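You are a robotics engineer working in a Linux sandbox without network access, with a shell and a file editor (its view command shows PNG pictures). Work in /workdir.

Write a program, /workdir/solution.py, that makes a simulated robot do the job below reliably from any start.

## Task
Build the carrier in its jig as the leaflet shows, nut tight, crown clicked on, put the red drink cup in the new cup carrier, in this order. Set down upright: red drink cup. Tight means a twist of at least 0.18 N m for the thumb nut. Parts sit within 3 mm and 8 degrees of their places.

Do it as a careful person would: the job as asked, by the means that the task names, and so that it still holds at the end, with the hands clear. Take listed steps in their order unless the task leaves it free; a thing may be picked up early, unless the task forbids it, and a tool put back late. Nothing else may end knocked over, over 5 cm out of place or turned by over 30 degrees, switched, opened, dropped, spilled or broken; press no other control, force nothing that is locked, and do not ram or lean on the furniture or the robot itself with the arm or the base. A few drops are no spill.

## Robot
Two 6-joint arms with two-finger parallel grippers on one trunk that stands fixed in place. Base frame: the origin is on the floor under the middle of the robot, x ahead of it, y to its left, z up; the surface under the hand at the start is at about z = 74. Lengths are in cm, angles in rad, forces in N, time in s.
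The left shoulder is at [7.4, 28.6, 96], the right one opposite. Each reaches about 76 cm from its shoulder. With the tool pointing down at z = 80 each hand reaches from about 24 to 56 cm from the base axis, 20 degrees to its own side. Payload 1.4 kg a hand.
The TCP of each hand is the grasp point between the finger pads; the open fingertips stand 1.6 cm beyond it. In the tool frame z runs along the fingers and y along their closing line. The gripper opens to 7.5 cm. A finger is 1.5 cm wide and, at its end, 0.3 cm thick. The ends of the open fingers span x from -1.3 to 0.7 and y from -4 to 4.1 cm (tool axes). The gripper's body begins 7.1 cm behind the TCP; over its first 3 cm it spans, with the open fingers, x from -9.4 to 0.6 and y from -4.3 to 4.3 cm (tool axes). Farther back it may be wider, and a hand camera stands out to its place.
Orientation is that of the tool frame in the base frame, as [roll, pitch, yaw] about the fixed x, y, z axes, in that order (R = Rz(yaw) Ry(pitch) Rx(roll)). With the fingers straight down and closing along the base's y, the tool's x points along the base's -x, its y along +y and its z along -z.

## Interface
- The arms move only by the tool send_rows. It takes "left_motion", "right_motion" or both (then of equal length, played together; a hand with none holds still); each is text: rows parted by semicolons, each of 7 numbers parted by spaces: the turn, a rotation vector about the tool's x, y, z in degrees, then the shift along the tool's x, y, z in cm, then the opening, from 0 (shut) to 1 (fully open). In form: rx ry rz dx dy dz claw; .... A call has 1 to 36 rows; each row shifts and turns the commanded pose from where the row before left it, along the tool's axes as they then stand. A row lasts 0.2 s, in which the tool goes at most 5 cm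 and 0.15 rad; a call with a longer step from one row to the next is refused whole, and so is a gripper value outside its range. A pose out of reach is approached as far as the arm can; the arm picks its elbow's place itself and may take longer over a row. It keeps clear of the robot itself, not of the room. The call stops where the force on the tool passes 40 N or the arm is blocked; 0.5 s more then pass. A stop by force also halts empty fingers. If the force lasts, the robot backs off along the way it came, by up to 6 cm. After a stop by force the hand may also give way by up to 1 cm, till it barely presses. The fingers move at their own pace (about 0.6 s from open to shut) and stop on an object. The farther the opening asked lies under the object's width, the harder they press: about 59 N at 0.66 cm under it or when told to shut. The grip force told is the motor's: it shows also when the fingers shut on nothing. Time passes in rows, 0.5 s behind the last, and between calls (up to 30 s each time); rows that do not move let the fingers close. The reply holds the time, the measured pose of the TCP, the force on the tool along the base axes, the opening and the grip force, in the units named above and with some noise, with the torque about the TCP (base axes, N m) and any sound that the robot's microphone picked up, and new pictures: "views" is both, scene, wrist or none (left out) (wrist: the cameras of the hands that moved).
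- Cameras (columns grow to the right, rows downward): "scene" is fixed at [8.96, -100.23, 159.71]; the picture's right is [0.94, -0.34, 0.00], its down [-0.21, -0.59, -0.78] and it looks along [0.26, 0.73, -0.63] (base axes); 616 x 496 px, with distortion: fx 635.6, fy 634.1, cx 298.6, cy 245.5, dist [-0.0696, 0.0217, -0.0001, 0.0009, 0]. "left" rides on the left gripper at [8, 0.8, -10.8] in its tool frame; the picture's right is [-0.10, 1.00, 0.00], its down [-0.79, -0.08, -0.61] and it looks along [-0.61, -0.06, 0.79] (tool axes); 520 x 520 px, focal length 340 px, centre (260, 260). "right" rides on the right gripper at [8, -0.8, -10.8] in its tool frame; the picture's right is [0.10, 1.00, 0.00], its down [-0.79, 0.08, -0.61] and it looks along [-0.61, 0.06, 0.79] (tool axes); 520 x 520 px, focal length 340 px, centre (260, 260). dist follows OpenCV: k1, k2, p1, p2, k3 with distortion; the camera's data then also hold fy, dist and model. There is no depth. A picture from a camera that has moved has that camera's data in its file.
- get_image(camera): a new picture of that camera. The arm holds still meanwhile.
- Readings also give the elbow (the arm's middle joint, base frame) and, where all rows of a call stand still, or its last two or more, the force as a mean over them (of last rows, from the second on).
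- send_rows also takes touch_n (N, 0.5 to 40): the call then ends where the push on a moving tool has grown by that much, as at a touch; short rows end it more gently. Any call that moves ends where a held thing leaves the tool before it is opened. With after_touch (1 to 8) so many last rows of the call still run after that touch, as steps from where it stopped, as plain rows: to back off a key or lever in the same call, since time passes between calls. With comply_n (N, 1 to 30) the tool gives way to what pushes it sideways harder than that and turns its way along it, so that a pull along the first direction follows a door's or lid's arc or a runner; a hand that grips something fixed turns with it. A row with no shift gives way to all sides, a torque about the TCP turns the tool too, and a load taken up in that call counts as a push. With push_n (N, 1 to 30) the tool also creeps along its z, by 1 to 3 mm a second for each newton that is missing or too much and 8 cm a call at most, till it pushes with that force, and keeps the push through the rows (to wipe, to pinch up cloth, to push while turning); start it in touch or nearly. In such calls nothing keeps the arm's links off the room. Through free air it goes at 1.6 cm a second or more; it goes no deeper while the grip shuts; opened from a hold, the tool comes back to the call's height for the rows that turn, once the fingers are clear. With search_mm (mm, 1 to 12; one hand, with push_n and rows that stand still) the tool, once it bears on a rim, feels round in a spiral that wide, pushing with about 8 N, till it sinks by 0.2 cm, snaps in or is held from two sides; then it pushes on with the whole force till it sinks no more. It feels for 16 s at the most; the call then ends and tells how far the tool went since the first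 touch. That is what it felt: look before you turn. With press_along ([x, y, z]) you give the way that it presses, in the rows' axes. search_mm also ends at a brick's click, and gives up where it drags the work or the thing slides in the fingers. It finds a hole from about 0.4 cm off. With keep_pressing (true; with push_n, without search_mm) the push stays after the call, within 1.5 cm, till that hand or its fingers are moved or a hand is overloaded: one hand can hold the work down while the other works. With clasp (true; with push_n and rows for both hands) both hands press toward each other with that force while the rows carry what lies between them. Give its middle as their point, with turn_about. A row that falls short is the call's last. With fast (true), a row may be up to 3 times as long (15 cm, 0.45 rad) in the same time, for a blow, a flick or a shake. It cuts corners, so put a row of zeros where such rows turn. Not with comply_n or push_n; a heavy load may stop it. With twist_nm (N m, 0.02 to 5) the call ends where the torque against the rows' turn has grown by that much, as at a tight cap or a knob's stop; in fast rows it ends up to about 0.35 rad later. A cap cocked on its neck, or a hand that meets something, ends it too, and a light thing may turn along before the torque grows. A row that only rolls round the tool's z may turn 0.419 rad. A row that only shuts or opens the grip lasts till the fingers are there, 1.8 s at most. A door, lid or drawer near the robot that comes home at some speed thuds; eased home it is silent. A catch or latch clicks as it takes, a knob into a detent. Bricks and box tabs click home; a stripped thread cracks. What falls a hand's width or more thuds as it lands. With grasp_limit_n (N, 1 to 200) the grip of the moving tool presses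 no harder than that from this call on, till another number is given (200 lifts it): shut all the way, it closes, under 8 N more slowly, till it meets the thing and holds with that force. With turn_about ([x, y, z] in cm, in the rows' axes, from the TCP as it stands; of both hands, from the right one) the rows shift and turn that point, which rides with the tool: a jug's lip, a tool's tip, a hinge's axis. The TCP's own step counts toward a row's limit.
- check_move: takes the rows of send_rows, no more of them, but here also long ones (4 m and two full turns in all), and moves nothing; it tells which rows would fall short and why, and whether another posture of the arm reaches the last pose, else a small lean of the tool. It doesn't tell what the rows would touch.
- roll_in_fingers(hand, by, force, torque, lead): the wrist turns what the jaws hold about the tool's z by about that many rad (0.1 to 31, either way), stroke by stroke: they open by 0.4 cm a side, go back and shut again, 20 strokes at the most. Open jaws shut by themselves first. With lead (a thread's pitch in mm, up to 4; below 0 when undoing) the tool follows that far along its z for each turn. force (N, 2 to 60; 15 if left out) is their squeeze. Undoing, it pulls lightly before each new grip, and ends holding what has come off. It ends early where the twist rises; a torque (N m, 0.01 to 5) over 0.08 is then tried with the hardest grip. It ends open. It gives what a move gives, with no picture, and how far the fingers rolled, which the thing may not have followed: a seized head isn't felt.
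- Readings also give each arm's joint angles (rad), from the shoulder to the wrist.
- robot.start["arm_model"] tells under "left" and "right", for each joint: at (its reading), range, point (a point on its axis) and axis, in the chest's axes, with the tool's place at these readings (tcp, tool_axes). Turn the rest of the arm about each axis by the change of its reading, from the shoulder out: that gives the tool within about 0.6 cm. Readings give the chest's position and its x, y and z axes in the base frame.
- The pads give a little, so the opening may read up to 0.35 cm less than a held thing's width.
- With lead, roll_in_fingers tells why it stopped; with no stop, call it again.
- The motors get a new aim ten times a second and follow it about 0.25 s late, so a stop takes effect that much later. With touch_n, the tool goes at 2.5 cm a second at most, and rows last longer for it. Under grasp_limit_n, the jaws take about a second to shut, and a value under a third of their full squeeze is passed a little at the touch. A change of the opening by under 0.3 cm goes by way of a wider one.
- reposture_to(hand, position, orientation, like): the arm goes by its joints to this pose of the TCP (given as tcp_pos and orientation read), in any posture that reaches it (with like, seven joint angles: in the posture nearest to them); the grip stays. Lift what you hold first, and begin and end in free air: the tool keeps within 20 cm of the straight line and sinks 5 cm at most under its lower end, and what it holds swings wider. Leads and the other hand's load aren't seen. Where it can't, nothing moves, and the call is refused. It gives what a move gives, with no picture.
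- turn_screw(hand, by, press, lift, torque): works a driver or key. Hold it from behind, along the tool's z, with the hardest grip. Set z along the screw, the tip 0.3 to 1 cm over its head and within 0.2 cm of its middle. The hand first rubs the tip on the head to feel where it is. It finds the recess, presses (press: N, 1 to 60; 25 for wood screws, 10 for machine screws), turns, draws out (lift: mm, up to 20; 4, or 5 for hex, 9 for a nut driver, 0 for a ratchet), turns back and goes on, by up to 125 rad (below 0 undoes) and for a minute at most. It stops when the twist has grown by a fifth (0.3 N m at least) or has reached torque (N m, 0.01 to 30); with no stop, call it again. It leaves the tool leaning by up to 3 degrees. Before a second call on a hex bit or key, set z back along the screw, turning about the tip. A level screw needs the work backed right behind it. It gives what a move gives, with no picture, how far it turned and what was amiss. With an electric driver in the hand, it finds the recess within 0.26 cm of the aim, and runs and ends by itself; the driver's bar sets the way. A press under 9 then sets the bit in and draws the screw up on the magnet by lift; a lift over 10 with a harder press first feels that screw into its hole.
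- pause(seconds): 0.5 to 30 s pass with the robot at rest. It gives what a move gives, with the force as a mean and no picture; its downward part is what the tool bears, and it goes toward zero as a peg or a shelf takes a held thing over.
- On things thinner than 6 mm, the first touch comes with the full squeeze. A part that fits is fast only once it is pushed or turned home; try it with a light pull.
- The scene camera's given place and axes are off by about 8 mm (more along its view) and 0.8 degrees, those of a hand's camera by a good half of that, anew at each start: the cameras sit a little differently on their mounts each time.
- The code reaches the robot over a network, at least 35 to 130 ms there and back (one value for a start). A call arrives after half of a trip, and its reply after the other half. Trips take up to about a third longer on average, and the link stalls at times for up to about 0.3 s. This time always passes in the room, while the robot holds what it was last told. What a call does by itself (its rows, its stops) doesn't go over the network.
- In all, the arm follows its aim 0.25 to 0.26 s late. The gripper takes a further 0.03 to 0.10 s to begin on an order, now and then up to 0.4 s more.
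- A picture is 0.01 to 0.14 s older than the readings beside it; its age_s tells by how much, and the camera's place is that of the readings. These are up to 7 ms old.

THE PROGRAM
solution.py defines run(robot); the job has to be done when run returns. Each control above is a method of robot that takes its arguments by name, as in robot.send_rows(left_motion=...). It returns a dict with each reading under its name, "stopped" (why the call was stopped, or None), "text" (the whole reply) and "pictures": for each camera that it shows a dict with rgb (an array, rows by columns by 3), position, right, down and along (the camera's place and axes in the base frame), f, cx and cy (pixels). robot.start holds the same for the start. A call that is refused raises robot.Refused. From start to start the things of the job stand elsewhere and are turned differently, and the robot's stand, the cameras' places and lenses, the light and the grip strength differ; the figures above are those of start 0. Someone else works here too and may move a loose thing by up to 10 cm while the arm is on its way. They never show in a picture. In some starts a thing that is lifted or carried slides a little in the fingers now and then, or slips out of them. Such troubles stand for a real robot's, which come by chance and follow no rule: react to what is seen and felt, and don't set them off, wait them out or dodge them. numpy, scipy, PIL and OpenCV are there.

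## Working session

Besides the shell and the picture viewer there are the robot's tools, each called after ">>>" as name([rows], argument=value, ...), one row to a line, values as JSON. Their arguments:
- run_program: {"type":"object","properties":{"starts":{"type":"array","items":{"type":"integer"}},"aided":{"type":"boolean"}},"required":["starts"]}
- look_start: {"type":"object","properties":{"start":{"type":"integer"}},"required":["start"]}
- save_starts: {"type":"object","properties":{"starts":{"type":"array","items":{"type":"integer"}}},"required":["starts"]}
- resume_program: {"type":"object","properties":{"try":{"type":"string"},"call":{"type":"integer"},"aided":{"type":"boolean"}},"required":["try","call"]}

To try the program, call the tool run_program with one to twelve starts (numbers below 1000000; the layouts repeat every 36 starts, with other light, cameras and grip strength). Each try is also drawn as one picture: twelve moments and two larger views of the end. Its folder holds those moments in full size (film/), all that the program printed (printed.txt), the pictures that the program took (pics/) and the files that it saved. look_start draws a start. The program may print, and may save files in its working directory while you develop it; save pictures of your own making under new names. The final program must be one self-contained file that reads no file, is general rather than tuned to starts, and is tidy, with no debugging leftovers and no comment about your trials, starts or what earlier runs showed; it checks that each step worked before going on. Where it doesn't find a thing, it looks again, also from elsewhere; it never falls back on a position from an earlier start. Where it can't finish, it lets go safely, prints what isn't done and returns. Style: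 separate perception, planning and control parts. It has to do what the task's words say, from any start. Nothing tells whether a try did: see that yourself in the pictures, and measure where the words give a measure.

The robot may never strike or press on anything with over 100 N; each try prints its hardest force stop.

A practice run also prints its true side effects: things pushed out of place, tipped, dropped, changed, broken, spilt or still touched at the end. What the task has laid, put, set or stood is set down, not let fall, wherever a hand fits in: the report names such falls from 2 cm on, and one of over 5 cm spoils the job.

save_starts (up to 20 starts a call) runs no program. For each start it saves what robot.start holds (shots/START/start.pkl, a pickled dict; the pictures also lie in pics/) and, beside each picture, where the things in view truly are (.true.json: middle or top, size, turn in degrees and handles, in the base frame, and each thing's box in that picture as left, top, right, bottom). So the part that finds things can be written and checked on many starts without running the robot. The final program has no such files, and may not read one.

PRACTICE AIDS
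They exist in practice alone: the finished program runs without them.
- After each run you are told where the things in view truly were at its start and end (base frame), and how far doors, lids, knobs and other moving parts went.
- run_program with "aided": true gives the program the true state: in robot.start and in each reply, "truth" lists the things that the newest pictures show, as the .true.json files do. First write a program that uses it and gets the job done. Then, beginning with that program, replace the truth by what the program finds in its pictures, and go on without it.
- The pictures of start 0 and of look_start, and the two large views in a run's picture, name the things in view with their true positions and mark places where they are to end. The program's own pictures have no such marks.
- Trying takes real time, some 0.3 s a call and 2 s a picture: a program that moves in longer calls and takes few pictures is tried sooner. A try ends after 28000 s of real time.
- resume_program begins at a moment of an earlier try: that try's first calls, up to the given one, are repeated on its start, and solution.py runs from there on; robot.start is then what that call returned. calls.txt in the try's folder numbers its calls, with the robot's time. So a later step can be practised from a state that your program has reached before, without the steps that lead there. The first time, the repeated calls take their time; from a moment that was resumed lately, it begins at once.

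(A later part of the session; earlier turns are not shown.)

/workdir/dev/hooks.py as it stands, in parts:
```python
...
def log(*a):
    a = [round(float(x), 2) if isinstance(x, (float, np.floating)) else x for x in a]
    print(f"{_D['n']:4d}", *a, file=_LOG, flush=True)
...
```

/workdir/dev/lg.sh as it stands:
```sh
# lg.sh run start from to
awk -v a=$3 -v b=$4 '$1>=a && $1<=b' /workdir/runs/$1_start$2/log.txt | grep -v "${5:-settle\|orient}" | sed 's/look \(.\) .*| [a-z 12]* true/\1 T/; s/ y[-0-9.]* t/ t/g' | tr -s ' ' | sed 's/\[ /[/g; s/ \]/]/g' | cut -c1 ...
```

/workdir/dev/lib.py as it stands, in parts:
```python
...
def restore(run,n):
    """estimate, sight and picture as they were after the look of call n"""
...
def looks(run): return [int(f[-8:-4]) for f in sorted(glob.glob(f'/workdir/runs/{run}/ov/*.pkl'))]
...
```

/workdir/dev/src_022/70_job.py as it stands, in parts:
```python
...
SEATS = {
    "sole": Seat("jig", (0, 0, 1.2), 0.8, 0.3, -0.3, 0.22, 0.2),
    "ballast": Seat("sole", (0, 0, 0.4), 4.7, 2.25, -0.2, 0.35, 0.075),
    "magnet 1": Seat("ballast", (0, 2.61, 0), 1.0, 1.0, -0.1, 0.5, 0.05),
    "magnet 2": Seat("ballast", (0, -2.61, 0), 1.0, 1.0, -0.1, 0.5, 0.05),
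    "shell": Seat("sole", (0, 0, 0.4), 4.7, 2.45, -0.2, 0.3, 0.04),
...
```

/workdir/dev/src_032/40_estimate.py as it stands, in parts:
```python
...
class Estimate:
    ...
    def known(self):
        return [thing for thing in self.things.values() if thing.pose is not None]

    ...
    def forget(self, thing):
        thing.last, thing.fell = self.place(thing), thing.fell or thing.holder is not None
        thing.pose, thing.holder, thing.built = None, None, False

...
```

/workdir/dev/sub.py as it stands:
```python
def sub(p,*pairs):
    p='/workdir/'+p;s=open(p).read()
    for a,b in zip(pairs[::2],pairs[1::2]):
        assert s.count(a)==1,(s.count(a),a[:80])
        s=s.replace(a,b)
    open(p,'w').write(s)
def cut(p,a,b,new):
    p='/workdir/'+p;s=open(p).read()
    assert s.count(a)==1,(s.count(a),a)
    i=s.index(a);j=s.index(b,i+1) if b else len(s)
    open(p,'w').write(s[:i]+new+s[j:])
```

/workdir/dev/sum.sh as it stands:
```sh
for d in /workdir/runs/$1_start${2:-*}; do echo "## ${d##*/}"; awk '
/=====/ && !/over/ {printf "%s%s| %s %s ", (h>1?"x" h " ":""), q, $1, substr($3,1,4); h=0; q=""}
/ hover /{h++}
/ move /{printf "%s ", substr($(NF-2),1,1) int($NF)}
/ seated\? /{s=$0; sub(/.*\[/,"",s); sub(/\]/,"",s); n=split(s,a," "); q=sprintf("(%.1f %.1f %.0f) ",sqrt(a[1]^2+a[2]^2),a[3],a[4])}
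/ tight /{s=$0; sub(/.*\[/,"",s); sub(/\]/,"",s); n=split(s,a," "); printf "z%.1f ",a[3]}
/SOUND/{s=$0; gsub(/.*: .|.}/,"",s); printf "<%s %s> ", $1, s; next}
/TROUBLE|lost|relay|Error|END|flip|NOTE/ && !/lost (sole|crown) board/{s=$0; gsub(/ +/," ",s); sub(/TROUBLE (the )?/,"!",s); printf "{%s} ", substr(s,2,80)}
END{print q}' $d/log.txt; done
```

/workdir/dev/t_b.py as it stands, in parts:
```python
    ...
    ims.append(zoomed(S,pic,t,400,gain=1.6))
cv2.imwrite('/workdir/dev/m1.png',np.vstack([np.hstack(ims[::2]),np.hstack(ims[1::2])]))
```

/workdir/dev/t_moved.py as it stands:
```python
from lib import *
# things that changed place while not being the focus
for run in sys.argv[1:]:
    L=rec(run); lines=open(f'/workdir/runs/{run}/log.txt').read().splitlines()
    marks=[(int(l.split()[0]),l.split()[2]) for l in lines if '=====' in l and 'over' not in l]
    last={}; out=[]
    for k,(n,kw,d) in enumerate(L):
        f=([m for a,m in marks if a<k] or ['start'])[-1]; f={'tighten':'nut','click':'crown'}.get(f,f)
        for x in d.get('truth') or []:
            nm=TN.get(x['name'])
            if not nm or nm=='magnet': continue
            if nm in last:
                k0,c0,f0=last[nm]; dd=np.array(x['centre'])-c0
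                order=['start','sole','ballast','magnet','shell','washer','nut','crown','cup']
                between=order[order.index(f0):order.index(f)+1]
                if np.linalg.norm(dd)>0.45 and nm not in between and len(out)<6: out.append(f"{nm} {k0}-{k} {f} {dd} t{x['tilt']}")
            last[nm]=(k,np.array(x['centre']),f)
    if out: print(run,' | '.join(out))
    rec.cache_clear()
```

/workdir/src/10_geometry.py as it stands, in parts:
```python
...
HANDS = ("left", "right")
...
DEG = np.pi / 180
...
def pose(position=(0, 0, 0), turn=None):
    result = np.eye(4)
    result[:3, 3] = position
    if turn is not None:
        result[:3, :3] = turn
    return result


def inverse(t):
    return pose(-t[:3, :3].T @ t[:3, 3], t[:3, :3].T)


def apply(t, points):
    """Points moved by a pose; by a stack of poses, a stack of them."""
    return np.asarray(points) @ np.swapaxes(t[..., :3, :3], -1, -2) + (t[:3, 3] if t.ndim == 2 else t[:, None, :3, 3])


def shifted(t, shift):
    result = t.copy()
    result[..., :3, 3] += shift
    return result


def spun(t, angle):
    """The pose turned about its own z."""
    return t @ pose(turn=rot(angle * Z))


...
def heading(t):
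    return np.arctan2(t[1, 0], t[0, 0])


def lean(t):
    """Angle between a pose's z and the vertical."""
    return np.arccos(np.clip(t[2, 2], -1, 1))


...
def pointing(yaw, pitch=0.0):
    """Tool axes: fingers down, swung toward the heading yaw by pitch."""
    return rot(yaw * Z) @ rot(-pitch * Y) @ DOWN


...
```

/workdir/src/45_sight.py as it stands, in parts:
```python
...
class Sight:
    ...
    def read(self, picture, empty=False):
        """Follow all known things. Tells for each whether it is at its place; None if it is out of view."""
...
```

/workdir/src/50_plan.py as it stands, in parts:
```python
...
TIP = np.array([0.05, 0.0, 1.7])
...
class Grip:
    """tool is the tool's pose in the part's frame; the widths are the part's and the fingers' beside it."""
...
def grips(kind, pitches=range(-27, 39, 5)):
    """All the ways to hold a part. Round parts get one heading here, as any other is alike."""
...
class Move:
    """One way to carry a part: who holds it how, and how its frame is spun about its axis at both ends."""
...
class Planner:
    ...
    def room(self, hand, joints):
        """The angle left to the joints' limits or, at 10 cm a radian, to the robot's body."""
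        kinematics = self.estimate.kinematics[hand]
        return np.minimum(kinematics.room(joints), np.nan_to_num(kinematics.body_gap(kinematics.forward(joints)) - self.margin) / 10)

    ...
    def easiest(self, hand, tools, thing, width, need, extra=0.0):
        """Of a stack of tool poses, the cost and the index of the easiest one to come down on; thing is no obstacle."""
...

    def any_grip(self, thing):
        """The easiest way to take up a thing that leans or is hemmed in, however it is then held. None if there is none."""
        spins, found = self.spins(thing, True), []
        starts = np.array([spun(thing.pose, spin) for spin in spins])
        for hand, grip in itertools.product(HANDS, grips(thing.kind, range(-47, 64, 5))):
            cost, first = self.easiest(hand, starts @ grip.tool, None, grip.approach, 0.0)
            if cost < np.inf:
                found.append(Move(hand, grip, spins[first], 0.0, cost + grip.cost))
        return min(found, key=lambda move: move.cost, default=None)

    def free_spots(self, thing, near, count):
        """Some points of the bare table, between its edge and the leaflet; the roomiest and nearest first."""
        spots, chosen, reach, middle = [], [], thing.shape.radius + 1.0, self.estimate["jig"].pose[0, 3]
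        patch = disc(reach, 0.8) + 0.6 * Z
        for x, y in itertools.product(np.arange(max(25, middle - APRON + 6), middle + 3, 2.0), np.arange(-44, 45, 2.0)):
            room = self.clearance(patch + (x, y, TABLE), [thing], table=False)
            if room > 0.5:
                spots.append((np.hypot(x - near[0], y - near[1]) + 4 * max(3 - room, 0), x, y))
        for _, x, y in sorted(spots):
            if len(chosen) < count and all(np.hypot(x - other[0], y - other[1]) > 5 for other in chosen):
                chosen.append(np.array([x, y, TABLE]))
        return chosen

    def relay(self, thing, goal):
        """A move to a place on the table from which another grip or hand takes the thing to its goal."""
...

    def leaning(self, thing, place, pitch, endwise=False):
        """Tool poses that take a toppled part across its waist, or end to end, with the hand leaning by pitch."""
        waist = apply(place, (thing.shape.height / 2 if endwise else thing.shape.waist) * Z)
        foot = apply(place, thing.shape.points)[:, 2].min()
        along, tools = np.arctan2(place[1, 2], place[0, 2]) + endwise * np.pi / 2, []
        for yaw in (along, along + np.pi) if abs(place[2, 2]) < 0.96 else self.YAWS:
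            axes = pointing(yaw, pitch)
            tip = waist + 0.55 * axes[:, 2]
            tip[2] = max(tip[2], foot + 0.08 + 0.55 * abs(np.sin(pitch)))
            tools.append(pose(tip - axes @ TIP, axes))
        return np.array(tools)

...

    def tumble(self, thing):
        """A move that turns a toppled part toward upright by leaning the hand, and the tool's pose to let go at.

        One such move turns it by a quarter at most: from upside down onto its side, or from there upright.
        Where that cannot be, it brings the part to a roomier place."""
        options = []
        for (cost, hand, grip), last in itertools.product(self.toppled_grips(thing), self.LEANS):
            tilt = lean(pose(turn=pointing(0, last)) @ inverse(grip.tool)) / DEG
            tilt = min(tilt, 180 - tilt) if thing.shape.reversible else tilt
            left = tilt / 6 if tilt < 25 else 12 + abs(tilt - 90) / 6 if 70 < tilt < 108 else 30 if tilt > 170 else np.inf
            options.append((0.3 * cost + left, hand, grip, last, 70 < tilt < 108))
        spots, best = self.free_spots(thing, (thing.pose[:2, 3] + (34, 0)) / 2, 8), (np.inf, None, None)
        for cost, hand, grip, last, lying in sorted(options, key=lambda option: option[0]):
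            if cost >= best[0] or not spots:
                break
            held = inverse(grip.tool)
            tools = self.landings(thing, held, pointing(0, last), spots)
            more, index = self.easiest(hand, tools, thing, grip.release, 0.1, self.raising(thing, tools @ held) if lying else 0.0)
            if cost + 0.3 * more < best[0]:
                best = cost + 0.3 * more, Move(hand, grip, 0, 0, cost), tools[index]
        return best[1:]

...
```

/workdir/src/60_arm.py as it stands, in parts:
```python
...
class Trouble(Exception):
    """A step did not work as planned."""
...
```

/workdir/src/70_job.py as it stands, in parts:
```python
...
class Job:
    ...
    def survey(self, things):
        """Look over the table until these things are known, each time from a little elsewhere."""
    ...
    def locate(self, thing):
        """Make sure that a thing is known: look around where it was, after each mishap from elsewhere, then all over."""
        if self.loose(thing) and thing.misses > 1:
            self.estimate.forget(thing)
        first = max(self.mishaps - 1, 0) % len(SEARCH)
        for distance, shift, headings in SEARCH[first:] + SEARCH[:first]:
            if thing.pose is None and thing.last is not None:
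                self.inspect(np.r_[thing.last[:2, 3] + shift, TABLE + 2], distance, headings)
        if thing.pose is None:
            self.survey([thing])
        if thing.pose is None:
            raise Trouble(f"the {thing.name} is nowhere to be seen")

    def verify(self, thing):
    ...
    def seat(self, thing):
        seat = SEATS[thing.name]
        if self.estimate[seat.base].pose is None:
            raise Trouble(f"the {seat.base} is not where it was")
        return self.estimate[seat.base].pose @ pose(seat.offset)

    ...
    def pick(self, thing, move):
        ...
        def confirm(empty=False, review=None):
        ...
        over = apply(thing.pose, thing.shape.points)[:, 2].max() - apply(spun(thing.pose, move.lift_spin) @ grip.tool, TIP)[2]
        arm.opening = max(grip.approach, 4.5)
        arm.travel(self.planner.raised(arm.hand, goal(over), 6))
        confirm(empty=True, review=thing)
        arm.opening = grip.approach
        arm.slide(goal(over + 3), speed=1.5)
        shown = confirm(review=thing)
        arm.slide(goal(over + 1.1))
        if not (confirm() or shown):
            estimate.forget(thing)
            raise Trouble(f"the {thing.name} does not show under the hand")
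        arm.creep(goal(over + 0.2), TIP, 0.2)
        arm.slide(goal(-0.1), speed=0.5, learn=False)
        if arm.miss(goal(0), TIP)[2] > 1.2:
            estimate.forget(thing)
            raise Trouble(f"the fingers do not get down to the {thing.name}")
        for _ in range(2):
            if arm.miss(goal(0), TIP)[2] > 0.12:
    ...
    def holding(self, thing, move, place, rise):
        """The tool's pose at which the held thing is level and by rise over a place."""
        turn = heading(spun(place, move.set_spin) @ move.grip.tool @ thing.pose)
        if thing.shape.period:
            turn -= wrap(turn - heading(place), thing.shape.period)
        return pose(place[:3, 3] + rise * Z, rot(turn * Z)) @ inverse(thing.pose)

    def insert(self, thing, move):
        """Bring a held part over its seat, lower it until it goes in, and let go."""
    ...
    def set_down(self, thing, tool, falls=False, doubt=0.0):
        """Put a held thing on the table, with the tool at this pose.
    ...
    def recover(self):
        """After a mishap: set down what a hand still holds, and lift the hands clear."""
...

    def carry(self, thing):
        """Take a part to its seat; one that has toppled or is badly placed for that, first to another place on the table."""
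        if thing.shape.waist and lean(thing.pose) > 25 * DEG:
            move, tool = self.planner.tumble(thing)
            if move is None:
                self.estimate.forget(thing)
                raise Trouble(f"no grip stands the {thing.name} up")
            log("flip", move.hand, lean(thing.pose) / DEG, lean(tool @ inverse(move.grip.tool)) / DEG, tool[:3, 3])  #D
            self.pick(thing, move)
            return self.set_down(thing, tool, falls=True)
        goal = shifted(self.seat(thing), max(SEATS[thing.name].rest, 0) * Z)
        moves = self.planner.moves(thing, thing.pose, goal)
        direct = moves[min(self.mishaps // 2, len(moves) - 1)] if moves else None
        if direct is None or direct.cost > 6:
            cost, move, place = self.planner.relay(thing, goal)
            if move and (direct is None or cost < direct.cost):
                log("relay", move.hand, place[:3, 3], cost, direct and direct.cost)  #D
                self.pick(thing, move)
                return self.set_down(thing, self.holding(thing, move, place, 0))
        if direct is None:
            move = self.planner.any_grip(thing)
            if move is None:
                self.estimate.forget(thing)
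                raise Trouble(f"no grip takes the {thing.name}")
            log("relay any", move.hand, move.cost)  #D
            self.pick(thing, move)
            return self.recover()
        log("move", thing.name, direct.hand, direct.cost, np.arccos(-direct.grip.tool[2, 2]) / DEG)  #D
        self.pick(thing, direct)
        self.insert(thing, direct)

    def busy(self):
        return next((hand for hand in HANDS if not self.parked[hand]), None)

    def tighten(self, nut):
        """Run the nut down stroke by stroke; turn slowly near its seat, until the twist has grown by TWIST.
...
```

```bash
cd /workdir && cat > /tmp/e1.py <<'EOF'
import sys; sys.path.insert(0,'/workdir/dev')
from sub import *
cut('src/50_plan.py','    def any_grip(self, thing):','    def free_spots(','''    def any_grips(self, thing):
        """The ways to take up a thing that leans or is hemmed in, however it is then held; the easiest first."""
        if thing.toppled:
            found = [Move(hand, grip, 0.0, 0.0, cost) for cost, hand, grip in self.toppled_grips(thing, range(-75, 91, 15))]
        else:
            spins, found = self.spins(thing, True), []
            starts = np.array([spun(thing.pose, spin) for spin in spins])
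            for hand, grip in itertools.product(HANDS, grips(thing.kind, range(-47, 64, 5))):
                cost, first = self.easiest(hand, starts @ grip.tool, None, grip.approach, 0.0)
                found.append(Move(hand, grip, spins[first], 0.0, cost + grip.cost))
        return sorted((move for move in found if move.cost < np.inf), key=lambda move: move.cost)

''')
cut('src/50_plan.py','    def leaning(self, thing','    def tumble(','''    def leaning(self, thing, place, pitch, turn=0.0):
        """Tool poses that take a toppled part across its waist or, at a quarter turn, end to end. The hand leans by pitch."""
        waist = apply(place, (thing.shape.height / 2 if turn else thing.shape.waist) * Z)
        foot = apply(place, thing.shape.points)[:, 2].min()
        along, tools = np.arctan2(place[1, 2], place[0, 2]) + turn, []
        for yaw in (along, along + np.pi) if abs(place[2, 2]) < 0.96 else self.YAWS:
            axes = pointing(yaw, pitch)
            tip = waist + 0.55 * axes[:, 2]
            tip[2] = max(tip[2], foot + 0.08 + 0.55 * abs(np.sin(pitch)))
            tools.append(pose(tip - axes @ TIP, axes))
        return np.array(tools)

    def toppled_grips(self, thing, turns=(0, 90)):
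        """The grips that fit round a toppled part: (cost, hand, grip). Fingers that shut on it askew turn it square."""
        for hand, pitch, turn in itertools.product(HANDS, self.LEANS, turns if abs(thing.pose[2, 2]) < 0.3 else (0,)):
            tools = self.leaning(thing, thing.pose, pitch, turn * DEG)
            sizes, shares = (2 * thing.shape.radius, thing.shape.height), np.abs([np.cos(turn * DEG), np.sin(turn * DEG)])
            width, span = sizes[shares.argmax()], shares @ sizes
            for group in tools[:, None] if len(tools) == 2 else [tools]:
                for spare in (1.6, 0.8):
                    cost, best = self.easiest(hand, group, thing, span + spare, 0.06 * spare)
                    if cost < np.inf:
                        yield cost + 3 * (1.6 - spare), hand, Grip(inverse(thing.pose) @ group[best], width, span + spare, width + 1.6)
                        break

''')
cut('src/70_job.py','    def carry(self, thing):','    def busy(','''    def carry(self, thing):
        """Take a part to its seat; one that has toppled or is badly placed for that, first to another place on the table."""
        if thing.toppled:
            move, tool = self.planner.tumble(thing)
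            if move is None:
                return self.clear_away(thing)
            log("flip", move.hand, lean(thing.pose) / DEG, lean(tool @ inverse(move.grip.tool)) / DEG, tool[:3, 3])  #D
            self.pick(thing, move)
            return self.set_down(thing, tool, falls=True)
        goal = shifted(self.seat(thing), max(SEATS[thing.name].rest, 0) * Z)
        moves = self.planner.moves(thing, thing.pose, goal)
        direct = moves[min(self.mishaps // 2, len(moves) - 1)] if moves else None
        if direct is None or direct.cost > 6:
            cost, move, place = self.planner.relay(thing, goal)
            if move and (direct is None or cost < direct.cost):
                log("relay", move.hand, place[:3, 3], cost, direct and direct.cost)  #D
                self.pick(thing, move)
                return self.set_down(thing, self.holding(thing, move, place, 0))
        if direct is None:
            return self.clear_away(thing)
        log("move", thing.name, direct.hand, direct.cost, np.arccos(-direct.grip.tool[2, 2]) / DEG)  #D
        self.pick(thing, direct)
        self.insert(thing, direct)

    def clear_away(self, thing):
        """Take a part in any grip that fits, after each mishap in another one, and set it down where there is room."""
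        moves = self.planner.any_grips(thing)[:5]
        if not moves:
            self.estimate.forget(thing)
            raise Trouble(f"no grip takes the {thing.name}")
        log("relay any", len(moves), moves[0].hand, moves[0].cost)  #D
        self.pick(thing, moves[self.mishaps % len(moves)])
        self.recover()

''')
sub('src/70_job.py','''        confirm()
        log("before grip"''','''        if self.mishaps < 2:
            confirm()
        log("before grip"''',
'''        if thing.pose is None:
            self.survey([thing])
        if thing.pose is None:
            raise Trouble(f"the {thing.name} is nowhere to be seen")
''','''        if thing.pose is None and self.surveys < 9:
            self.survey([thing])
        if thing.pose is None:
            raise Trouble(f"the {thing.name} is nowhere to be seen")
''')
EOF
python3 /tmp/e1.py; cat src/40_estimate.py
```

```text
# ======================================================================================
# Perception: one Kalman filter for the arms' errors and the places of all things
# ======================================================================================

@dataclass(eq=False)
class Thing:
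    """pose is in the base frame, or in the tool frame while a hand holds the thing."""
    name: str
    shape: Shape
    slots: slice
    pose: np.ndarray = None
    holder: str = None
    sightings: int = 0
    misses: int = 0
    built: bool = False
    fell: bool = False
    last: np.ndarray = None

    @property
    def kind(self):
        return self.name.rstrip(" 12")


class Estimate:
    """The joints read a little wrong: by an offset, by their play, and by an error that wanders."""

    OFFSET, PLAY, WANDER, BASE, MOUNT = slice(0, 6), slice(6, 12), slice(12, 18), slice(18, 21), slice(21, 27)
    WANDER_SIZE = 0.13 * DEG
    ARM_SPREAD = np.r_[np.array([1.2, 1.5, 2, 2.5, 2.5, 2.5]) * DEG, [0.08 * DEG] * 6, [WANDER_SIZE] * 6,
                       1.2, 1.2, 0.8, [0.4 * DEG] * 3, 0.4, 0.3, 0.5]
    NAMES = ("jig", "sole", "shell", "ballast", "crown", "cup", "magnet 1", "magnet 2", "washer", "nut",
             "sole board", "crown board")

    def __init__(self, start):
        size = len(self.ARM_SPREAD)
        self.kinematics = {hand: Kinematics(start, hand) for hand in HANDS}
        self.slots = {hand: np.arange(size) + i * size for i, hand in enumerate(HANDS)}
        self.errors = {hand: np.zeros(size) for hand in HANDS}
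        self.joints = {hand: self.kinematics[hand].zero for hand in HANDS}
        self.side = {hand: np.zeros(6) for hand in HANDS}
        self.things = {}
        for i, name in enumerate(self.NAMES):
            first = 2 * size + 6 * i
            self.things[name] = Thing(name, SHAPES[name.rstrip(" 12")], slice(first, first + 6))
        self.covariance = np.diag(np.r_[self.ARM_SPREAD, self.ARM_SPREAD, np.ones(6 * len(self.NAMES))] ** 2)
        for hand in HANDS:
            self.errors[hand][self.PLAY] = -np.array([0.1, 0.05, 0.05, 0.05, 0.1, 0.1]) * DEG

    def __getitem__(self, name):
        return self.things[name]

    def known(self):
        return [thing for thing in self.things.values() if thing.pose is not None]

    def load(self, hand):
        return next((thing for thing in self.known() if thing.holder == hand), None)

    # ---- the arms

    def moved(self, hand, joints):
        travel = joints - self.joints[hand]
        self.joints[hand] = joints
        self.side[hand] = np.clip(self.side[hand] + travel / (0.12 * DEG), -1, 1)
        kept = np.exp(-(abs(travel) + 0.3 * abs(travel).max()) / (8 * DEG) - 0.01)
        slots = self.slots[hand][self.WANDER]
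        self.errors[hand][self.WANDER] *= kept
        self.covariance[slots] *= kept[:, None]
        self.covariance[:, slots] *= kept
        self.covariance[slots, slots] += (1 - kept ** 2) * self.WANDER_SIZE ** 2
        slots = self.slots[hand][self.OFFSET]
        self.covariance[slots, slots] += abs(travel).mean() * (0.1 * DEG) ** 2

    def joint_error(self, hand):
        errors = self.errors[hand]
        return errors[self.OFFSET] + errors[self.PLAY] * self.side[hand] + errors[self.WANDER]

    def tool(self, hand, joints=None):
        """Where the tool truly is at these readings (left out: the newest)."""
        joints = self.joints[hand] if joints is None else joints
        return shifted(self.kinematics[hand].forward(joints + self.joint_error(hand)), self.errors[hand][self.BASE])

    def readings(self, hand, tools):
        """What the joints read when the tool truly has this pose (or these poses)."""
        return self.kinematics[hand].solve(shifted(tools, -self.errors[hand][self.BASE])) - self.joint_error(hand)

    def mount(self, hand):
        return nudged(camera_mount(hand), self.errors[hand][self.MOUNT])

    def camera(self, hand):
        return self.tool(hand) @ self.mount(hand)

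    def place(self, thing):
        return self.tool(thing.holder) @ thing.pose if thing.holder else thing.pose

    # ---- how the filter's errors turn and shift a point

    def tool_rows(self, hand, point):
        rows, slots = np.zeros((6, len(self.covariance))), self.slots[hand]
        joints = self.kinematics[hand].jacobian(self.joints[hand] + self.joint_error(hand),
                                                point - self.errors[hand][self.BASE])
        rows[:, slots[self.OFFSET]] = rows[:, slots[self.WANDER]] = joints
        rows[:, slots[self.PLAY]] = joints * self.side[hand]
        rows[3:, slots[self.BASE]] = np.eye(3)
        return rows

    def camera_rows(self, hand, point):
        rows, turn = self.tool_rows(hand, point), self.tool(hand)[:3, :3]
        lever = skew(point - self.camera(hand)[:3, 3])
        rows[:, self.slots[hand][self.MOUNT]] = np.block([[turn, np.zeros((3, 3))], [-lever @ turn, turn]])
        return rows

    def thing_rows(self, thing):
        if thing.holder:
            rows = self.tool_rows(thing.holder, self.place(thing)[:3, 3])
            rows[:, thing.slots] = np.kron(np.eye(2), self.tool(thing.holder)[:3, :3])
        else:
            rows = np.zeros((6, len(self.covariance)))
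            rows[:, thing.slots] = np.eye(6)
        return rows

    def doubt(self, rows):
        return rows @ self.covariance @ rows.T

    # ---- updates

    def correct(self, change):
        self.covariance = (self.covariance + self.covariance.T) / 2
        for hand in HANDS:
            self.errors[hand] += change[self.slots[hand]]
        for thing in self.known():
            thing.pose = nudged(thing.pose, change[thing.slots])

    def absorb(self, rows, root, fit):
        gain = np.linalg.solve(root, rows @ self.covariance).T
        self.covariance -= gain @ (np.eye(6) - fit.spread) @ gain.T
        self.correct(gain @ fit.steps)

    def impose(self, rows, change, spread, wary=True):
        """Take in that rows @ errors = change, give or take spread, unless that is far-fetched."""
        total = self.doubt(rows) + np.diag(np.square(spread))
        if wary and change @ np.linalg.solve(total, change) > 16 + 2 * len(change):
            return False
        gain = np.linalg.solve(total, rows @ self.covariance).T
        self.covariance -= gain @ total @ gain.T
        self.correct(gain @ change)
        return True

    def set(self, thing, place, spread):
        """Begin anew with a thing."""
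        thing.pose, thing.holder, thing.sightings, thing.misses = place, None, 0, 0
        self.covariance[thing.slots] = self.covariance[:, thing.slots] = 0
        self.loosen(thing, spread)

    def forget(self, thing):
        thing.last, thing.fell = self.place(thing), thing.fell or thing.holder is not None
        thing.pose, thing.holder, thing.built = None, None, False

    def loosen(self, thing, spread):
        self.covariance[thing.slots, thing.slots] += np.diag(np.square(spread))

    def jostle(self, sideways, turn, tilt=0.0):
        """What is built may have shifted, turned and tilted in the jig, all as one."""
        ways = np.zeros((len(self.covariance), 6))
        for thing in self.known():
            if thing.built:
                ways[thing.slots] = np.eye(6)
                ways[thing.slots][3:, :3] = -skew((thing.pose - self["sole"].pose)[:3, 3])
        ways *= [tilt, tilt, turn, sideways, sideways, 5 * tilt]
        self.covariance += ways @ ways.T

    def relative_rows(self, thing, base):
        lever = np.eye(6)
        lever[3:, :3] = -skew(self.place(thing)[:3, 3] - base.pose[:3, 3])
        return self.thing_rows(thing) - lever @ self.thing_rows(base)

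    def hand_over(self, thing, holder):
        """From now on the thing rides with that hand, or with None stays where it is."""
        place, rows = self.place(thing), self.thing_rows(thing)
        if holder:
            tool = self.tool(holder)
            rows = np.kron(np.eye(2), tool[:3, :3].T) @ (rows - self.tool_rows(holder, place[:3, 3]))
            place = inverse(tool) @ place
        change = np.eye(len(self.covariance))
        change[thing.slots] = rows
        self.covariance = change @ self.covariance @ change.T
        thing.pose, thing.holder = place, holder
```

```bash
cd /workdir && bash dev/sum.sh 032 24 | cut -c1-1500; ls runs/032_start24/ov | tail -3; cat dev/hooks.py
```

```text
## 032_start24
| 20 sole l28 x2 (0.4 0.4 0) | 77 ball {77 relay left [40.7 12. 74. ] 7.04 None} l7 (0.4 -0.6 1) | 154 magn {154 !no grip stands the magnet 1 up} {158 !no grip stands the magnet 1 up} {162 !no grip stands the magnet 1 up} {166 !no grip stands the magnet 1 up} {170 !no grip stands the magnet 1 up} {176 !no grip stands the magnet 1 up} {180 !no grip stands the magnet 1 up} {184 !no grip stands the magnet 1 up} {188 !no grip stands the magnet 1 up} {192 !no grip stands the magnet 1 up} {196 !no grip stands the magnet 1 up} {202 !no grip stands the magnet 1 up} {206 !no grip stands the magnet 1 up} {210 !no grip stands the magnet 1 up} {214 !no grip stands the magnet 1 up} {218 !no grip stands the magnet 1 up} {221 END clock 393 real 441} (96.8 -4.3 89) 
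0214.pkl
0218.jpg
0218.pkl


# ---------------- development hooks ----------------
import sys, os, json, pickle, time, traceback, copy
sys.path.insert(0, '/workdir/dev')
import ex
np.set_printoptions(precision=2, suppress=True, linewidth=200)
_D = dict(n=0, t0=time.time(), robot=None, truth={})
_cut = 0
_LOG = open('log.txt', 'w')
TN={'carrier jig':'jig','carrier sole':'sole','ballast weight':'ballast','sensor magnet':'magnet','carrier shell':'shell','washer':'washer','thumb nut':'nut','carrier crown':'crown','red drink cup':'cup','crown parts board':'crown board','sole parts board':'sole board'}
def log(*a):
    a = [round(float(x), 2) if isinstance(x, (float, np.floating)) else x for x in a]
    print(f"{_D['n']:4d}", *a, file=_LOG, flush=True)
class _Rec(ex.Rec):
    def save(s, n, k, r):
        if n != 'start': _D['n'] += 1
        ex.Rec.save(s, n, k, r)
        snd = {a: b for a, b in r.items() if 'sound' in a or 'hear' in a}
        if snd: log('SOUND', snd)
def _overlay(S, pic):
    E = S.estimate; im = pic.rgb[..., ::-1].copy()
    for t in E.known():
        e = S.edges(pic, t, E.place(t))
        if len(e.points) < 1: continue
        o, c = e.measure(2.0)
        for u, ok in zip(e.pixels, (abs(o) < 1.1) & (c > .3)):
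            cv2.circle(im, tuple(np.round(u * 4).astype(int)), 3, (255, 0, 255) if ok else (255, 255, 0), -1, cv2.LINE_AA, 2)
    return im
def debug_look(job, picture, seen):
    os.makedirs('ov', exist_ok=True)
    cv2.imwrite(f"ov/{_D['n']:04d}.jpg", _overlay(job.sight, picture)[:420])
    E = job.estimate; out = ''
    tr = _D['robot'].last.get('truth') or []
    if isinstance(tr, dict): tr = [x for v in tr.values() for x in (v if isinstance(v, list) else [v])]
    for x in tr:
        if x['name'] == 'carrier jig': _D['jig'] = np.array(x['centre']) * [1, 1, 0] + [0, 0, 74]
    f = _D.get('focus')
    if f and f in E.things and E[f].pose is not None and 'jig' in _D and E['jig'].pose is not None:
        t = E[f]; P = E.place(t); m = apply(P, [.8 if f == 'sole' else 0, 0, t.shape.height / 2]) - E['jig'].pose[:3, 3]
        c = [x for x in tr if TN.get(x['name']) == f.rstrip(' 12')]
        if c:
            x = min(c, key=lambda x: np.linalg.norm(m + _D['jig'] - x['centre']))
            out = f"| {f} true {np.array(x['centre']) - _D['jig']} y{x['yaw'] + 90} t{x['tilt']} est {m} y{(heading(P) - heading(E['jig'].pose)) / DEG:.1f} t{lean(P) / DEG:.1f}"
    log('  look', picture.hand[0], ' '.join(('' if v else '-') + t.name.replace(' ', '')[:3] + t.name[-1] * (' ' in t.name) for t, v in seen.items() if v is not None and t.pose is not None), out)
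    if os.path.exists('/workdir/dev/SAVE'): pickle.dump(_state(job), open(f"ov/{_D['n']:04d}.pkl", 'wb'))
def _plain(v):
    if isinstance(v, dict): return all(_plain(k) and _plain(x) for k, x in v.items())
    if isinstance(v, (list, tuple, set)): return all(map(_plain, v))
    return v is None or isinstance(v, (np.ndarray, np.generic, float, int, str, bool))
def _objs(job):
    return dict(job=job, est=job.estimate, sight=job.sight, plan=job.planner, **{'arm ' + h: a for h, a in job.arms.items()}, **{'thing ' + n: t for n, t in job.estimate.things.items()})
def _state(job):
    return {k: {a: copy.deepcopy(v) for a, v in vars(o).items() if _plain(v) and a != 'reply'} for k, o in _objs(job).items()}
def debug_mark(job, name, move=None):
    log('=====', name, f"clock {_D['robot'].last['clock']:.0f} real {time.time() - _D['t0']:.0f}")
    if name in job.estimate.things: _D['focus'] = name
    if name in ('tighten', 'click'): _D['focus'] = dict(tighten='nut', click='crown')[name]
    m = move and dict(vars(move), grip=dict(vars(move.grip)))
    pickle.dump(dict(state=_state(job), n=_D['n'], start=_D['start'], name=name, move=m, focus=_D.get('focus'), jig=_D.get('jig')), open(f"ck_{_D['n']:04d}_{name.replace(' ', '_')}.pkl", 'wb'))
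    stop = _D['cfg'].get('stop')
    if stop and name == stop: raise SystemExit
_run = run
def run(robot):
    cfg = _D['cfg'] = json.load(open('/workdir/dev/cfg.json'))
    robot = _D['robot'] = _Rec(robot)
    try:
        if 'arm_model' in robot.start and robot.start['clock'] < 0.01:
            _D['start'] = {k: v for k, v in robot.start.items() if k != 'pictures'}
            if cfg.get('script'): exec(open(cfg['script']).read(), dict(globals(), job=Job(robot), robot=robot))
            else: _run(robot)
        else:
            ck = pickle.load(open(cfg['ck'], 'rb')); _D['n'] = ck['n']; open('n0', 'w').write(str(ck['n'])); _D['focus'] = ck['focus']
            if ck['jig'] is not None: _D['jig'] = ck['jig']
            robot.start = _D['start'] = ck['start']; job = Job(robot)
            for k, o in _objs(job).items(): vars(o).update(ck['state'][k])
            for a in job.arms.values(): a.reply = robot.last
            move = ck['move'] and Move(**dict(ck['move'], grip=Grip(**ck['move']['grip'])))
            if cfg.get('script'): exec(open(cfg['script']).read(), dict(globals(), job=job, move=move, robot=robot))
            else: job.build()
    except SystemExit: pass
    except Exception as e:
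        log(traceback.format_exc()); print('EXC', repr(e)[:200])
    log('END', f"clock {robot.last['clock']:.0f} real {time.time() - _D['t0']:.0f}")
```

```bash
cd /workdir && python3 - <<'EOF'
import sys; sys.path.insert(0,'/workdir/dev')
from sub import *
sub('src/40_estimate.py','''        return self.name.rstrip(" 12")

''','''        return self.name.rstrip(" 12")

    @property
    def toppled(self):
        return bool(self.shape.waist) and lean(self.pose) > 25 * DEG

''')
EOF
python3 dev/build.py && cd dev && cat > /tmp/t1.py <<'EOF'
exec(open('/workdir/dev/lib.py').read())
run='032_start24'
print(looks(run)[-30:])
for n in (153,looks(run)[-1]):
    if n not in looks(run): n=max(k for k in looks(run) if k<=n)
    E,S,pic,d=restore(run,n);P=Planner(E)
    for t in E.known(): print(t.name,t.pose[:3,3],round(lean(t.pose)/DEG),round(np.arctan2(t.pose[1,2],t.pose[0,2])/DEG),round(heading(t.pose)/DEG))
    t=E['magnet 1']
    if t.pose is None: continue
    t0=time.time();print(P.tumble(t)[0]);m=P.any_grips(t);print(time.time()-t0,[(x.hand,round(x.cost,1),round(x.grip.approach,1)) for x in m[:8]])
EOF
python3 /tmp/t1.py
```

```text
[101, 104, 106, 108, 121, 123, 125, 128, 130, 132, 148, 150, 154, 158, 162, 166, 170, 174, 176, 180, 184, 188, 192, 196, 200, 202, 206, 210, 214, 218]
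jig [55.15  4.94 74.01] 0 -29 0
sole [55.2   4.88 75.21] 0 -4 1
shell [60.12 22.56 75.19] 0 -66 1
ballast [-0.23 -0.05  1.85] 172 -1 91
crown [ 54.43 -14.19  75.2 ] 0 108 1
cup [ 56.89 -32.56  74.  ] 0 5 0
magnet 1 [47.01  6.95 74.8 ] 90 132 -93
magnet 2 [37.46 21.97 74.01] 0 -57 0
washer [ 41.94 -11.8   76.01] 0 -36 1
nut [34.78 -8.89 73.99] 0 -22 1
sole board [57.64 30.77 73.99] 0 -21 -20
crown board [ 49.2  -14.66  73.98] 0 20 5
None
1.553560495376587 [('left', np.float64(1.6), np.float64(4.1)), ('left', np.float64(1.9), np.float64(4.1)), ('right', np.float64(2.3), np.float64(4.1)), ('left', np.float64(2.4), np.float64(4.1)), ('right', np.float64(2.5), np.float64(4.1)), ('right', np.float64(2.8), np.float64(4.1)), ('right', np.float64(5.6), np.float64(3.3)), ('left', np.float64(6.0), np.float64(3.3))]
jig [55.19  4.77 74.01] 0 -37 0
sole [55.24  4.72 75.21] 0 1 0
shell [58.83 24.17 75.2 ] 0 -6 0
ballast [55.27  4.67 75.6 ] 0 -162 -180
crown [ 54.38 -14.33  75.2 ] 0 105 1
cup [ 56.82 -32.7   74.  ] 0 -29 0
magnet 1 [46.97  7.01 75.12] 89 131 128
magnet 2 [37.57 21.86 74.01] 0 -60 -1
washer [ 41.88 -11.9   76.01] 0 -68 1
nut [34.78 -8.92 73.99] 0 -92 1
sole board [57.76 30.59 73.99] 0 -25 -20
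crown board [ 49.16 -14.78  73.97] 0 -93 5
None
1.4444212913513184 [('left', np.float64(1.3), np.float64(4.1)), ('left', np.float64(1.7), np.float64(4.1)), ('right', np.float64(2.0), np.float64(4.1)), ('left', np.float64(2.2), np.float64(4.1)), ('right', np.float64(2.3), np.float64(4.1)), ('right', np.float64(2.7), np.float64(4.1)), ('right', np.float64(2.8), np.float64(4.1)), ('right', np.float64(3.0), np.float64(4.1))]
```

>>> run_program(starts=[28,34,23], aided=true)

```text
start 28: the program ran to its end; ended at 1306 s after 771 calls; force stops 0; side effects: none; picture: runs/033_start28/film.png
truly, at the start (base frame, cm): carrier jig middle [44.5, 5.0, 74.8], turned -90.0 degrees; carrier sole middle [47.9, 39.7, 77.7], turned -78.0 degrees; ballast weight middle [36.0, 36.6, 75.7], turned -78.0 degrees; sensor magnet middle [27.2, 36.1, 75.0], turned 111.0 degrees; sensor magnet middle [28.3, 4.6, 75.0], turned 156.0 degrees; carrier shell middle [51.3, 26.3, 77.2], turned -78.0 degrees; washer middle [37.5, -9.6, 76.2], turned -85.0 degrees; thumb nut middle [27.2, -17.0, 74.8], turned 156.0 degrees; carrier crown middle [52.5, -14.6, 77.0], turned 33.0 degrees; red drink cup middle [41.1, -29.4, 78.1], turned -131.0 degrees; new cup carrier top [52.5, -14.6, 77.8], turned 33.0 degrees; crown parts board middle [44.8, -12.5, 75.0], turned -85.0 degrees; sole parts board middle [44.7, 31.9, 74.6], turned -78.0 degrees
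truly, at the end (base frame, cm): carrier jig middle [44.5, 5.0, 74.8], turned -90.0 degrees; carrier shell middle [44.5, 5.0, 77.6], turned -106.0 degrees; carrier crown middle [44.5, 5.0, 80.0], turned 55.0 degrees; red drink cup middle [44.4, 4.9, 85.0], turned -109.0 degrees; new cup carrier top [44.5, 5.0, 80.8], turned 55.0 degrees; crown parts board middle [44.8, -12.5, 75.0], turned -85.0 degrees; sole parts board middle [44.7, 31.9, 74.6], turned -78.0 degrees

start 34: the program ran to its end; ended at 1241 s after 726 calls; force stops 0; side effects: none; picture: runs/033_start34/film.png
truly, at the start (base frame, cm): carrier jig middle [49.5, 5.0, 74.8], turned -90.0 degrees; carrier sole middle [55.8, 40.5, 77.7], turned -77.0 degrees; ballast weight middle [43.9, 37.3, 75.7], turned -77.0 degrees; sensor magnet middle [34.0, 12.6, 75.0], turned -106.0 degrees; sensor magnet middle [33.1, 23.9, 75.0], turned -118.0 degrees; carrier shell middle [59.3, 27.2, 77.2], turned -77.0 degrees; washer middle [37.2, -13.1, 76.2], turned -75.0 degrees; thumb nut middle [43.3, -29.2, 74.8], turned 0.0 degrees; carrier crown middle [58.4, -13.3, 76.7], turned 44.0 degrees; red drink cup middle [55.7, -32.4, 78.1], turned -120.0 degrees; new cup carrier top [58.6, -13.3, 77.5], turned 44.0 degrees; crown parts board middle [44.8, -14.8, 75.0], turned -75.0 degrees; sole parts board middle [52.7, 32.6, 74.6], turned -77.0 degrees
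truly, at the end (base frame, cm): carrier jig middle [49.5, 5.0, 74.8], turned -90.0 degrees; carrier sole middle [50.3, 5.0, 77.7], turned -91.0 degrees; carrier shell middle [49.6, 5.0, 77.6], turned -70.0 degrees; carrier crown middle [49.6, 5.0, 80.0], turned 57.0 degrees; red drink cup middle [49.4, 5.0, 85.0], turned -68.0 degrees; new cup carrier top [49.6, 5.0, 80.8], turned 57.0 degrees; crown parts board middle [44.8, -14.8, 75.0], turned -75.0 degrees; sole parts board middle [52.7, 32.6, 74.6], turned -77.0 degrees

start 23: the program ran to its end; ended at 2026 s after 1264 calls; force stops 0; side effects: none; picture: runs/033_start23/film.png
truly, at the start (base frame, cm): carrier jig middle [54.5, 10.0, 74.8], turned -90.0 degrees; carrier sole middle [58.5, 39.8, 77.7], turned -89.0 degrees; ballast weight middle [46.3, 39.0, 75.7], turned -89.0 degrees; sensor magnet middle [37.5, 21.8, 75.0], turned -172.0 degrees; sensor magnet middle [37.7, 37.7, 75.0], turned 92.0 degrees; carrier shell middle [59.3, 26.0, 77.2], turned -89.0 degrees; washer middle [45.5, -5.0, 76.2], turned -90.0 degrees; thumb nut middle [40.1, 12.5, 74.8], turned -118.0 degrees; carrier crown middle [42.0, -24.0, 75.8], turned 125.0 degrees; red drink cup middle [66.8, -30.5, 78.1], turned 24.0 degrees; new cup carrier top [42.0, -24.0, 76.6], turned 125.0 degrees; crown parts board middle [52.5, -8.5, 75.0], turned -90.0 degrees; sole parts board middle [53.9, 32.7, 74.6], turned -89.0 degrees
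truly, at the end (base frame, cm): carrier jig middle [54.5, 10.0, 74.8], turned -90.0 degrees; carrier sole middle [55.3, 9.9, 77.7], turned -90.0 degrees; carrier shell middle [54.6, 9.9, 77.6], turned -107.0 degrees; carrier crown middle [54.6, 9.9, 80.0], turned 90.0 degrees; red drink cup middle [54.7, 9.8, 85.0], turned 136.0 degrees; new cup carrier top [54.6, 9.9, 80.8], turned 90.0 degrees; crown parts board middle [52.5, -8.5, 75.0], turned -90.0 degrees; sole parts board middle [53.9, 32.7, 74.6], turned -89.0 degrees
```

```bash
cd /workdir; bash dev/sum.sh 033 | cut -c1-1800; cd dev; python3 t_moved.py 033_start28 033_start34 033_start23 2>&1 | tail -30; grep -h " route " ../runs/033_start*/log.txt | awk '{k=$4" "$5; n[k]++; if($3<m[k]||!(k in m))m[k]=$3} END{for(k in n)print k,n[k],m[k]}' | sort | tail -40
```

```text
## 033_start23
| 20 sole l13 {24 lost sole} {24 !sole is not as it was} l13 x5 (0.8 0.2 0) | 110 ball l8 x4 (0.8 0.8 0) | 200 magn l18 x5 (0.5 0.1 1) | 314 magn l3 x3 (0.2 0.7 2) | 373 shel l8 (0.4 -0.1 0) | 408 wash l13 (0.8 1.5 0) | 450 nut l13 (1.5 8.2 1) | 482 tigh (1.2 -0.2 0) | 761 tigh | 775 crow l19 {779 !crown is not as it was} l19 {789 lost crown} {789 !crown is not as it was} l19 {078 !crown does not go in} l20 x15 (0.3 0.8 0) | 1138 clic <1142 snap> (0.5 -0.4 1) | 1146 cup {146 relay right [ 39.44 -22. 74. ] 17.89 None} {171 !fingers missed the cup} {175 relay right [ 39.4 -22. 74. ] 17.66 None} l45 {264 END clock 2026 real 2711} (1.3 -0.1 0) 
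## 033_start28
| 20 sole l3 x13 (1.0 0.2 0) | 174 ball l3 (0.5 0.2 0) | 209 magn l3 (0.4 -0.4 1) | 256 magn l2 (0.8 0.8 1) | 288 shel l3 (0.7 0.1 0) | 322 wash l8 (0.7 1.0 0) | 365 nut l13 (1.3 7.6 1) | 403 tigh | 681 crow r19 <721 snap> (0.2 0.2 0) | 726 clic (0.3 -0.3 0) | 735 cup r45 {771 END clock 1306 real 1986} (1.3 0.1 0) 
## 033_start34
| 20 sole l13 (0.4 0.4 0) | 53 ball l3 (0.4 0.5 0) | 92 magn l3 x2 (0.5 0.3 0) | 142 magn l13 (1.0 -0.2 1) | 174 shel l8 (1.4 0.3 1) | 223 wash l13 x2 (0.9 0.4 1) | 283 nut r23 (0.6 7.0 2) | 316 tigh | 606 crow r20 <665 snap> x2 (0.2 0.2 0) | 670 clic (0.2 -0.4 0) | 679 cup r45 {726 END clock 1240 real 1925} (0.2 0.1 0) 
0.99 0 1 
1.12 0 1 
1.5 0 3 
2.5 10 93 
2.5 12 2 
2.5 8 19 
4.0 12 3 
4.0 8 1 
```

```bash
cd /workdir && bash dev/lg.sh 033 28 36 174 | grep -v "creep\|route" | awk '/hover/{h=$0} /pressed/{print h " => " $0; print "      " t} / T /{t=$0}' | cut -c1-170
```

```text
 57 hover [-2.42 0.98 4.53] [-2.3 2.4 0.5] =>  59 pressed [-3.41 1.51 3.58] [-4.9 2.4 3.5]
       59 l T [0.6 0.1 4.1] t0 est [0.47 0.15 4.11] t0.3
 70 hover [-0.25 -0.92 6.42] [0.3 0.4 1.] =>  72 pressed [1.44 -1.38 3.5] [0.5 -0.4 7.3]
       72 l T [0.9 -0.2 4.1] t0 est [0.93 -0.12 4.1] t0.4
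 78 hover [0.43 -1.43 5.64] [1.5 -0.4 1.5] =>  80 pressed [2.01 -1.34 3.52] [-0.9 0.7 4.5]
       80 l T [1. -0.2 4.1] t1 est [0.99 -0.12 4.11] t0.4
 86 hover [1.07 0.92 4.97] [-2. -0.1 0.] =>  88 pressed [0.42 1.07 2.82] [-1.6 -1.3 4.6]
       88 l T [0.9 0.1 4.] t0 est [0.85 0.11 4.03] t0.1
 94 hover [-3.27 0.07 5.63] [-3.7 2.2 -0.9] =>  96 pressed [-3.86 0.99 3.31] [2.8 -0.7 7.1]
       96 l T [0.6 0. 4.1] t0 est [0.43 0.1 4.08] t0.4
 102 hover [3.47 -1.57 7.26] [-3.4 2.2 0.3] =>  104 pressed [0.97 -1.65 3.44] [0.7 -0.3 6.3]
       104 l T [0.9 -0.2 4.1] t0 est [0.9 -0.15 4.1] t0.4
 110 hover [-0.64 2.19 6.44] [-0.1 -1.3 0.5] =>  112 pressed [-2.22 3.47 3.48] [0.8 -2.3 6.]
       112 l T [0.7 0.3 4.1] t0 est [0.59 0.35 4.09] t0.2
 118 hover [0.45 -1.22 7.82] [-0.1 0.1 0.5] =>  120 pressed [1.76 -1.64 3.52] [0. 0.1 5.5]
       120 l T [1. -0.2 4.1] t0 est [0.97 -0.14 4.11] t0.4
 126 hover [0.31 1.01 6.35] [-1.7 1.7 0.6] =>  128 pressed [2.55 -0.18 3.59] [-0.5 0.7 5.2]
       128 l T [1.1 -0.1 4.1] t0 est [1.05 -0.01 4.11] t0.2
 134 hover [-1.26 0.41 6.46] [-4.8 2.4 0.2] =>  136 pressed [-0.15 1.23 3.27] [0.4 0.1 5.4]
       136 l T [0.8 0.1 4.1] t0 est [0.78 0.13 4.08] t0.2
 142 hover [0.33 -0.46 5.14] [5.3 -2.6 -1.4] =>  144 pressed [1.32 -0.88 3.73] [-2.1 1.1 4.8]
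       144 l T [1. -0.1 4.1] t0 est [0.93 -0.09 4.12] t0.1
 155 hover [0.45 1.69 4.06] [-4.1 3.5 0.7] =>  157 pressed [0.47 2.15 3.46] [-1.2 -0.5 6.3]
       157 l T [0.9 0.2 4.1] t0 est [0.84 0.22 4.1] t0.2
 168 hover [-2.02 -0.57 3.75] [3.5 -2.8 -1.5] =>  170 pressed [-1.01 -0.39 0.4] [1. 0.2 4.6]
       170 l T [0.7 -0.1 3.8] t0 est [0.71 -0.04 3.79] t0.2
```

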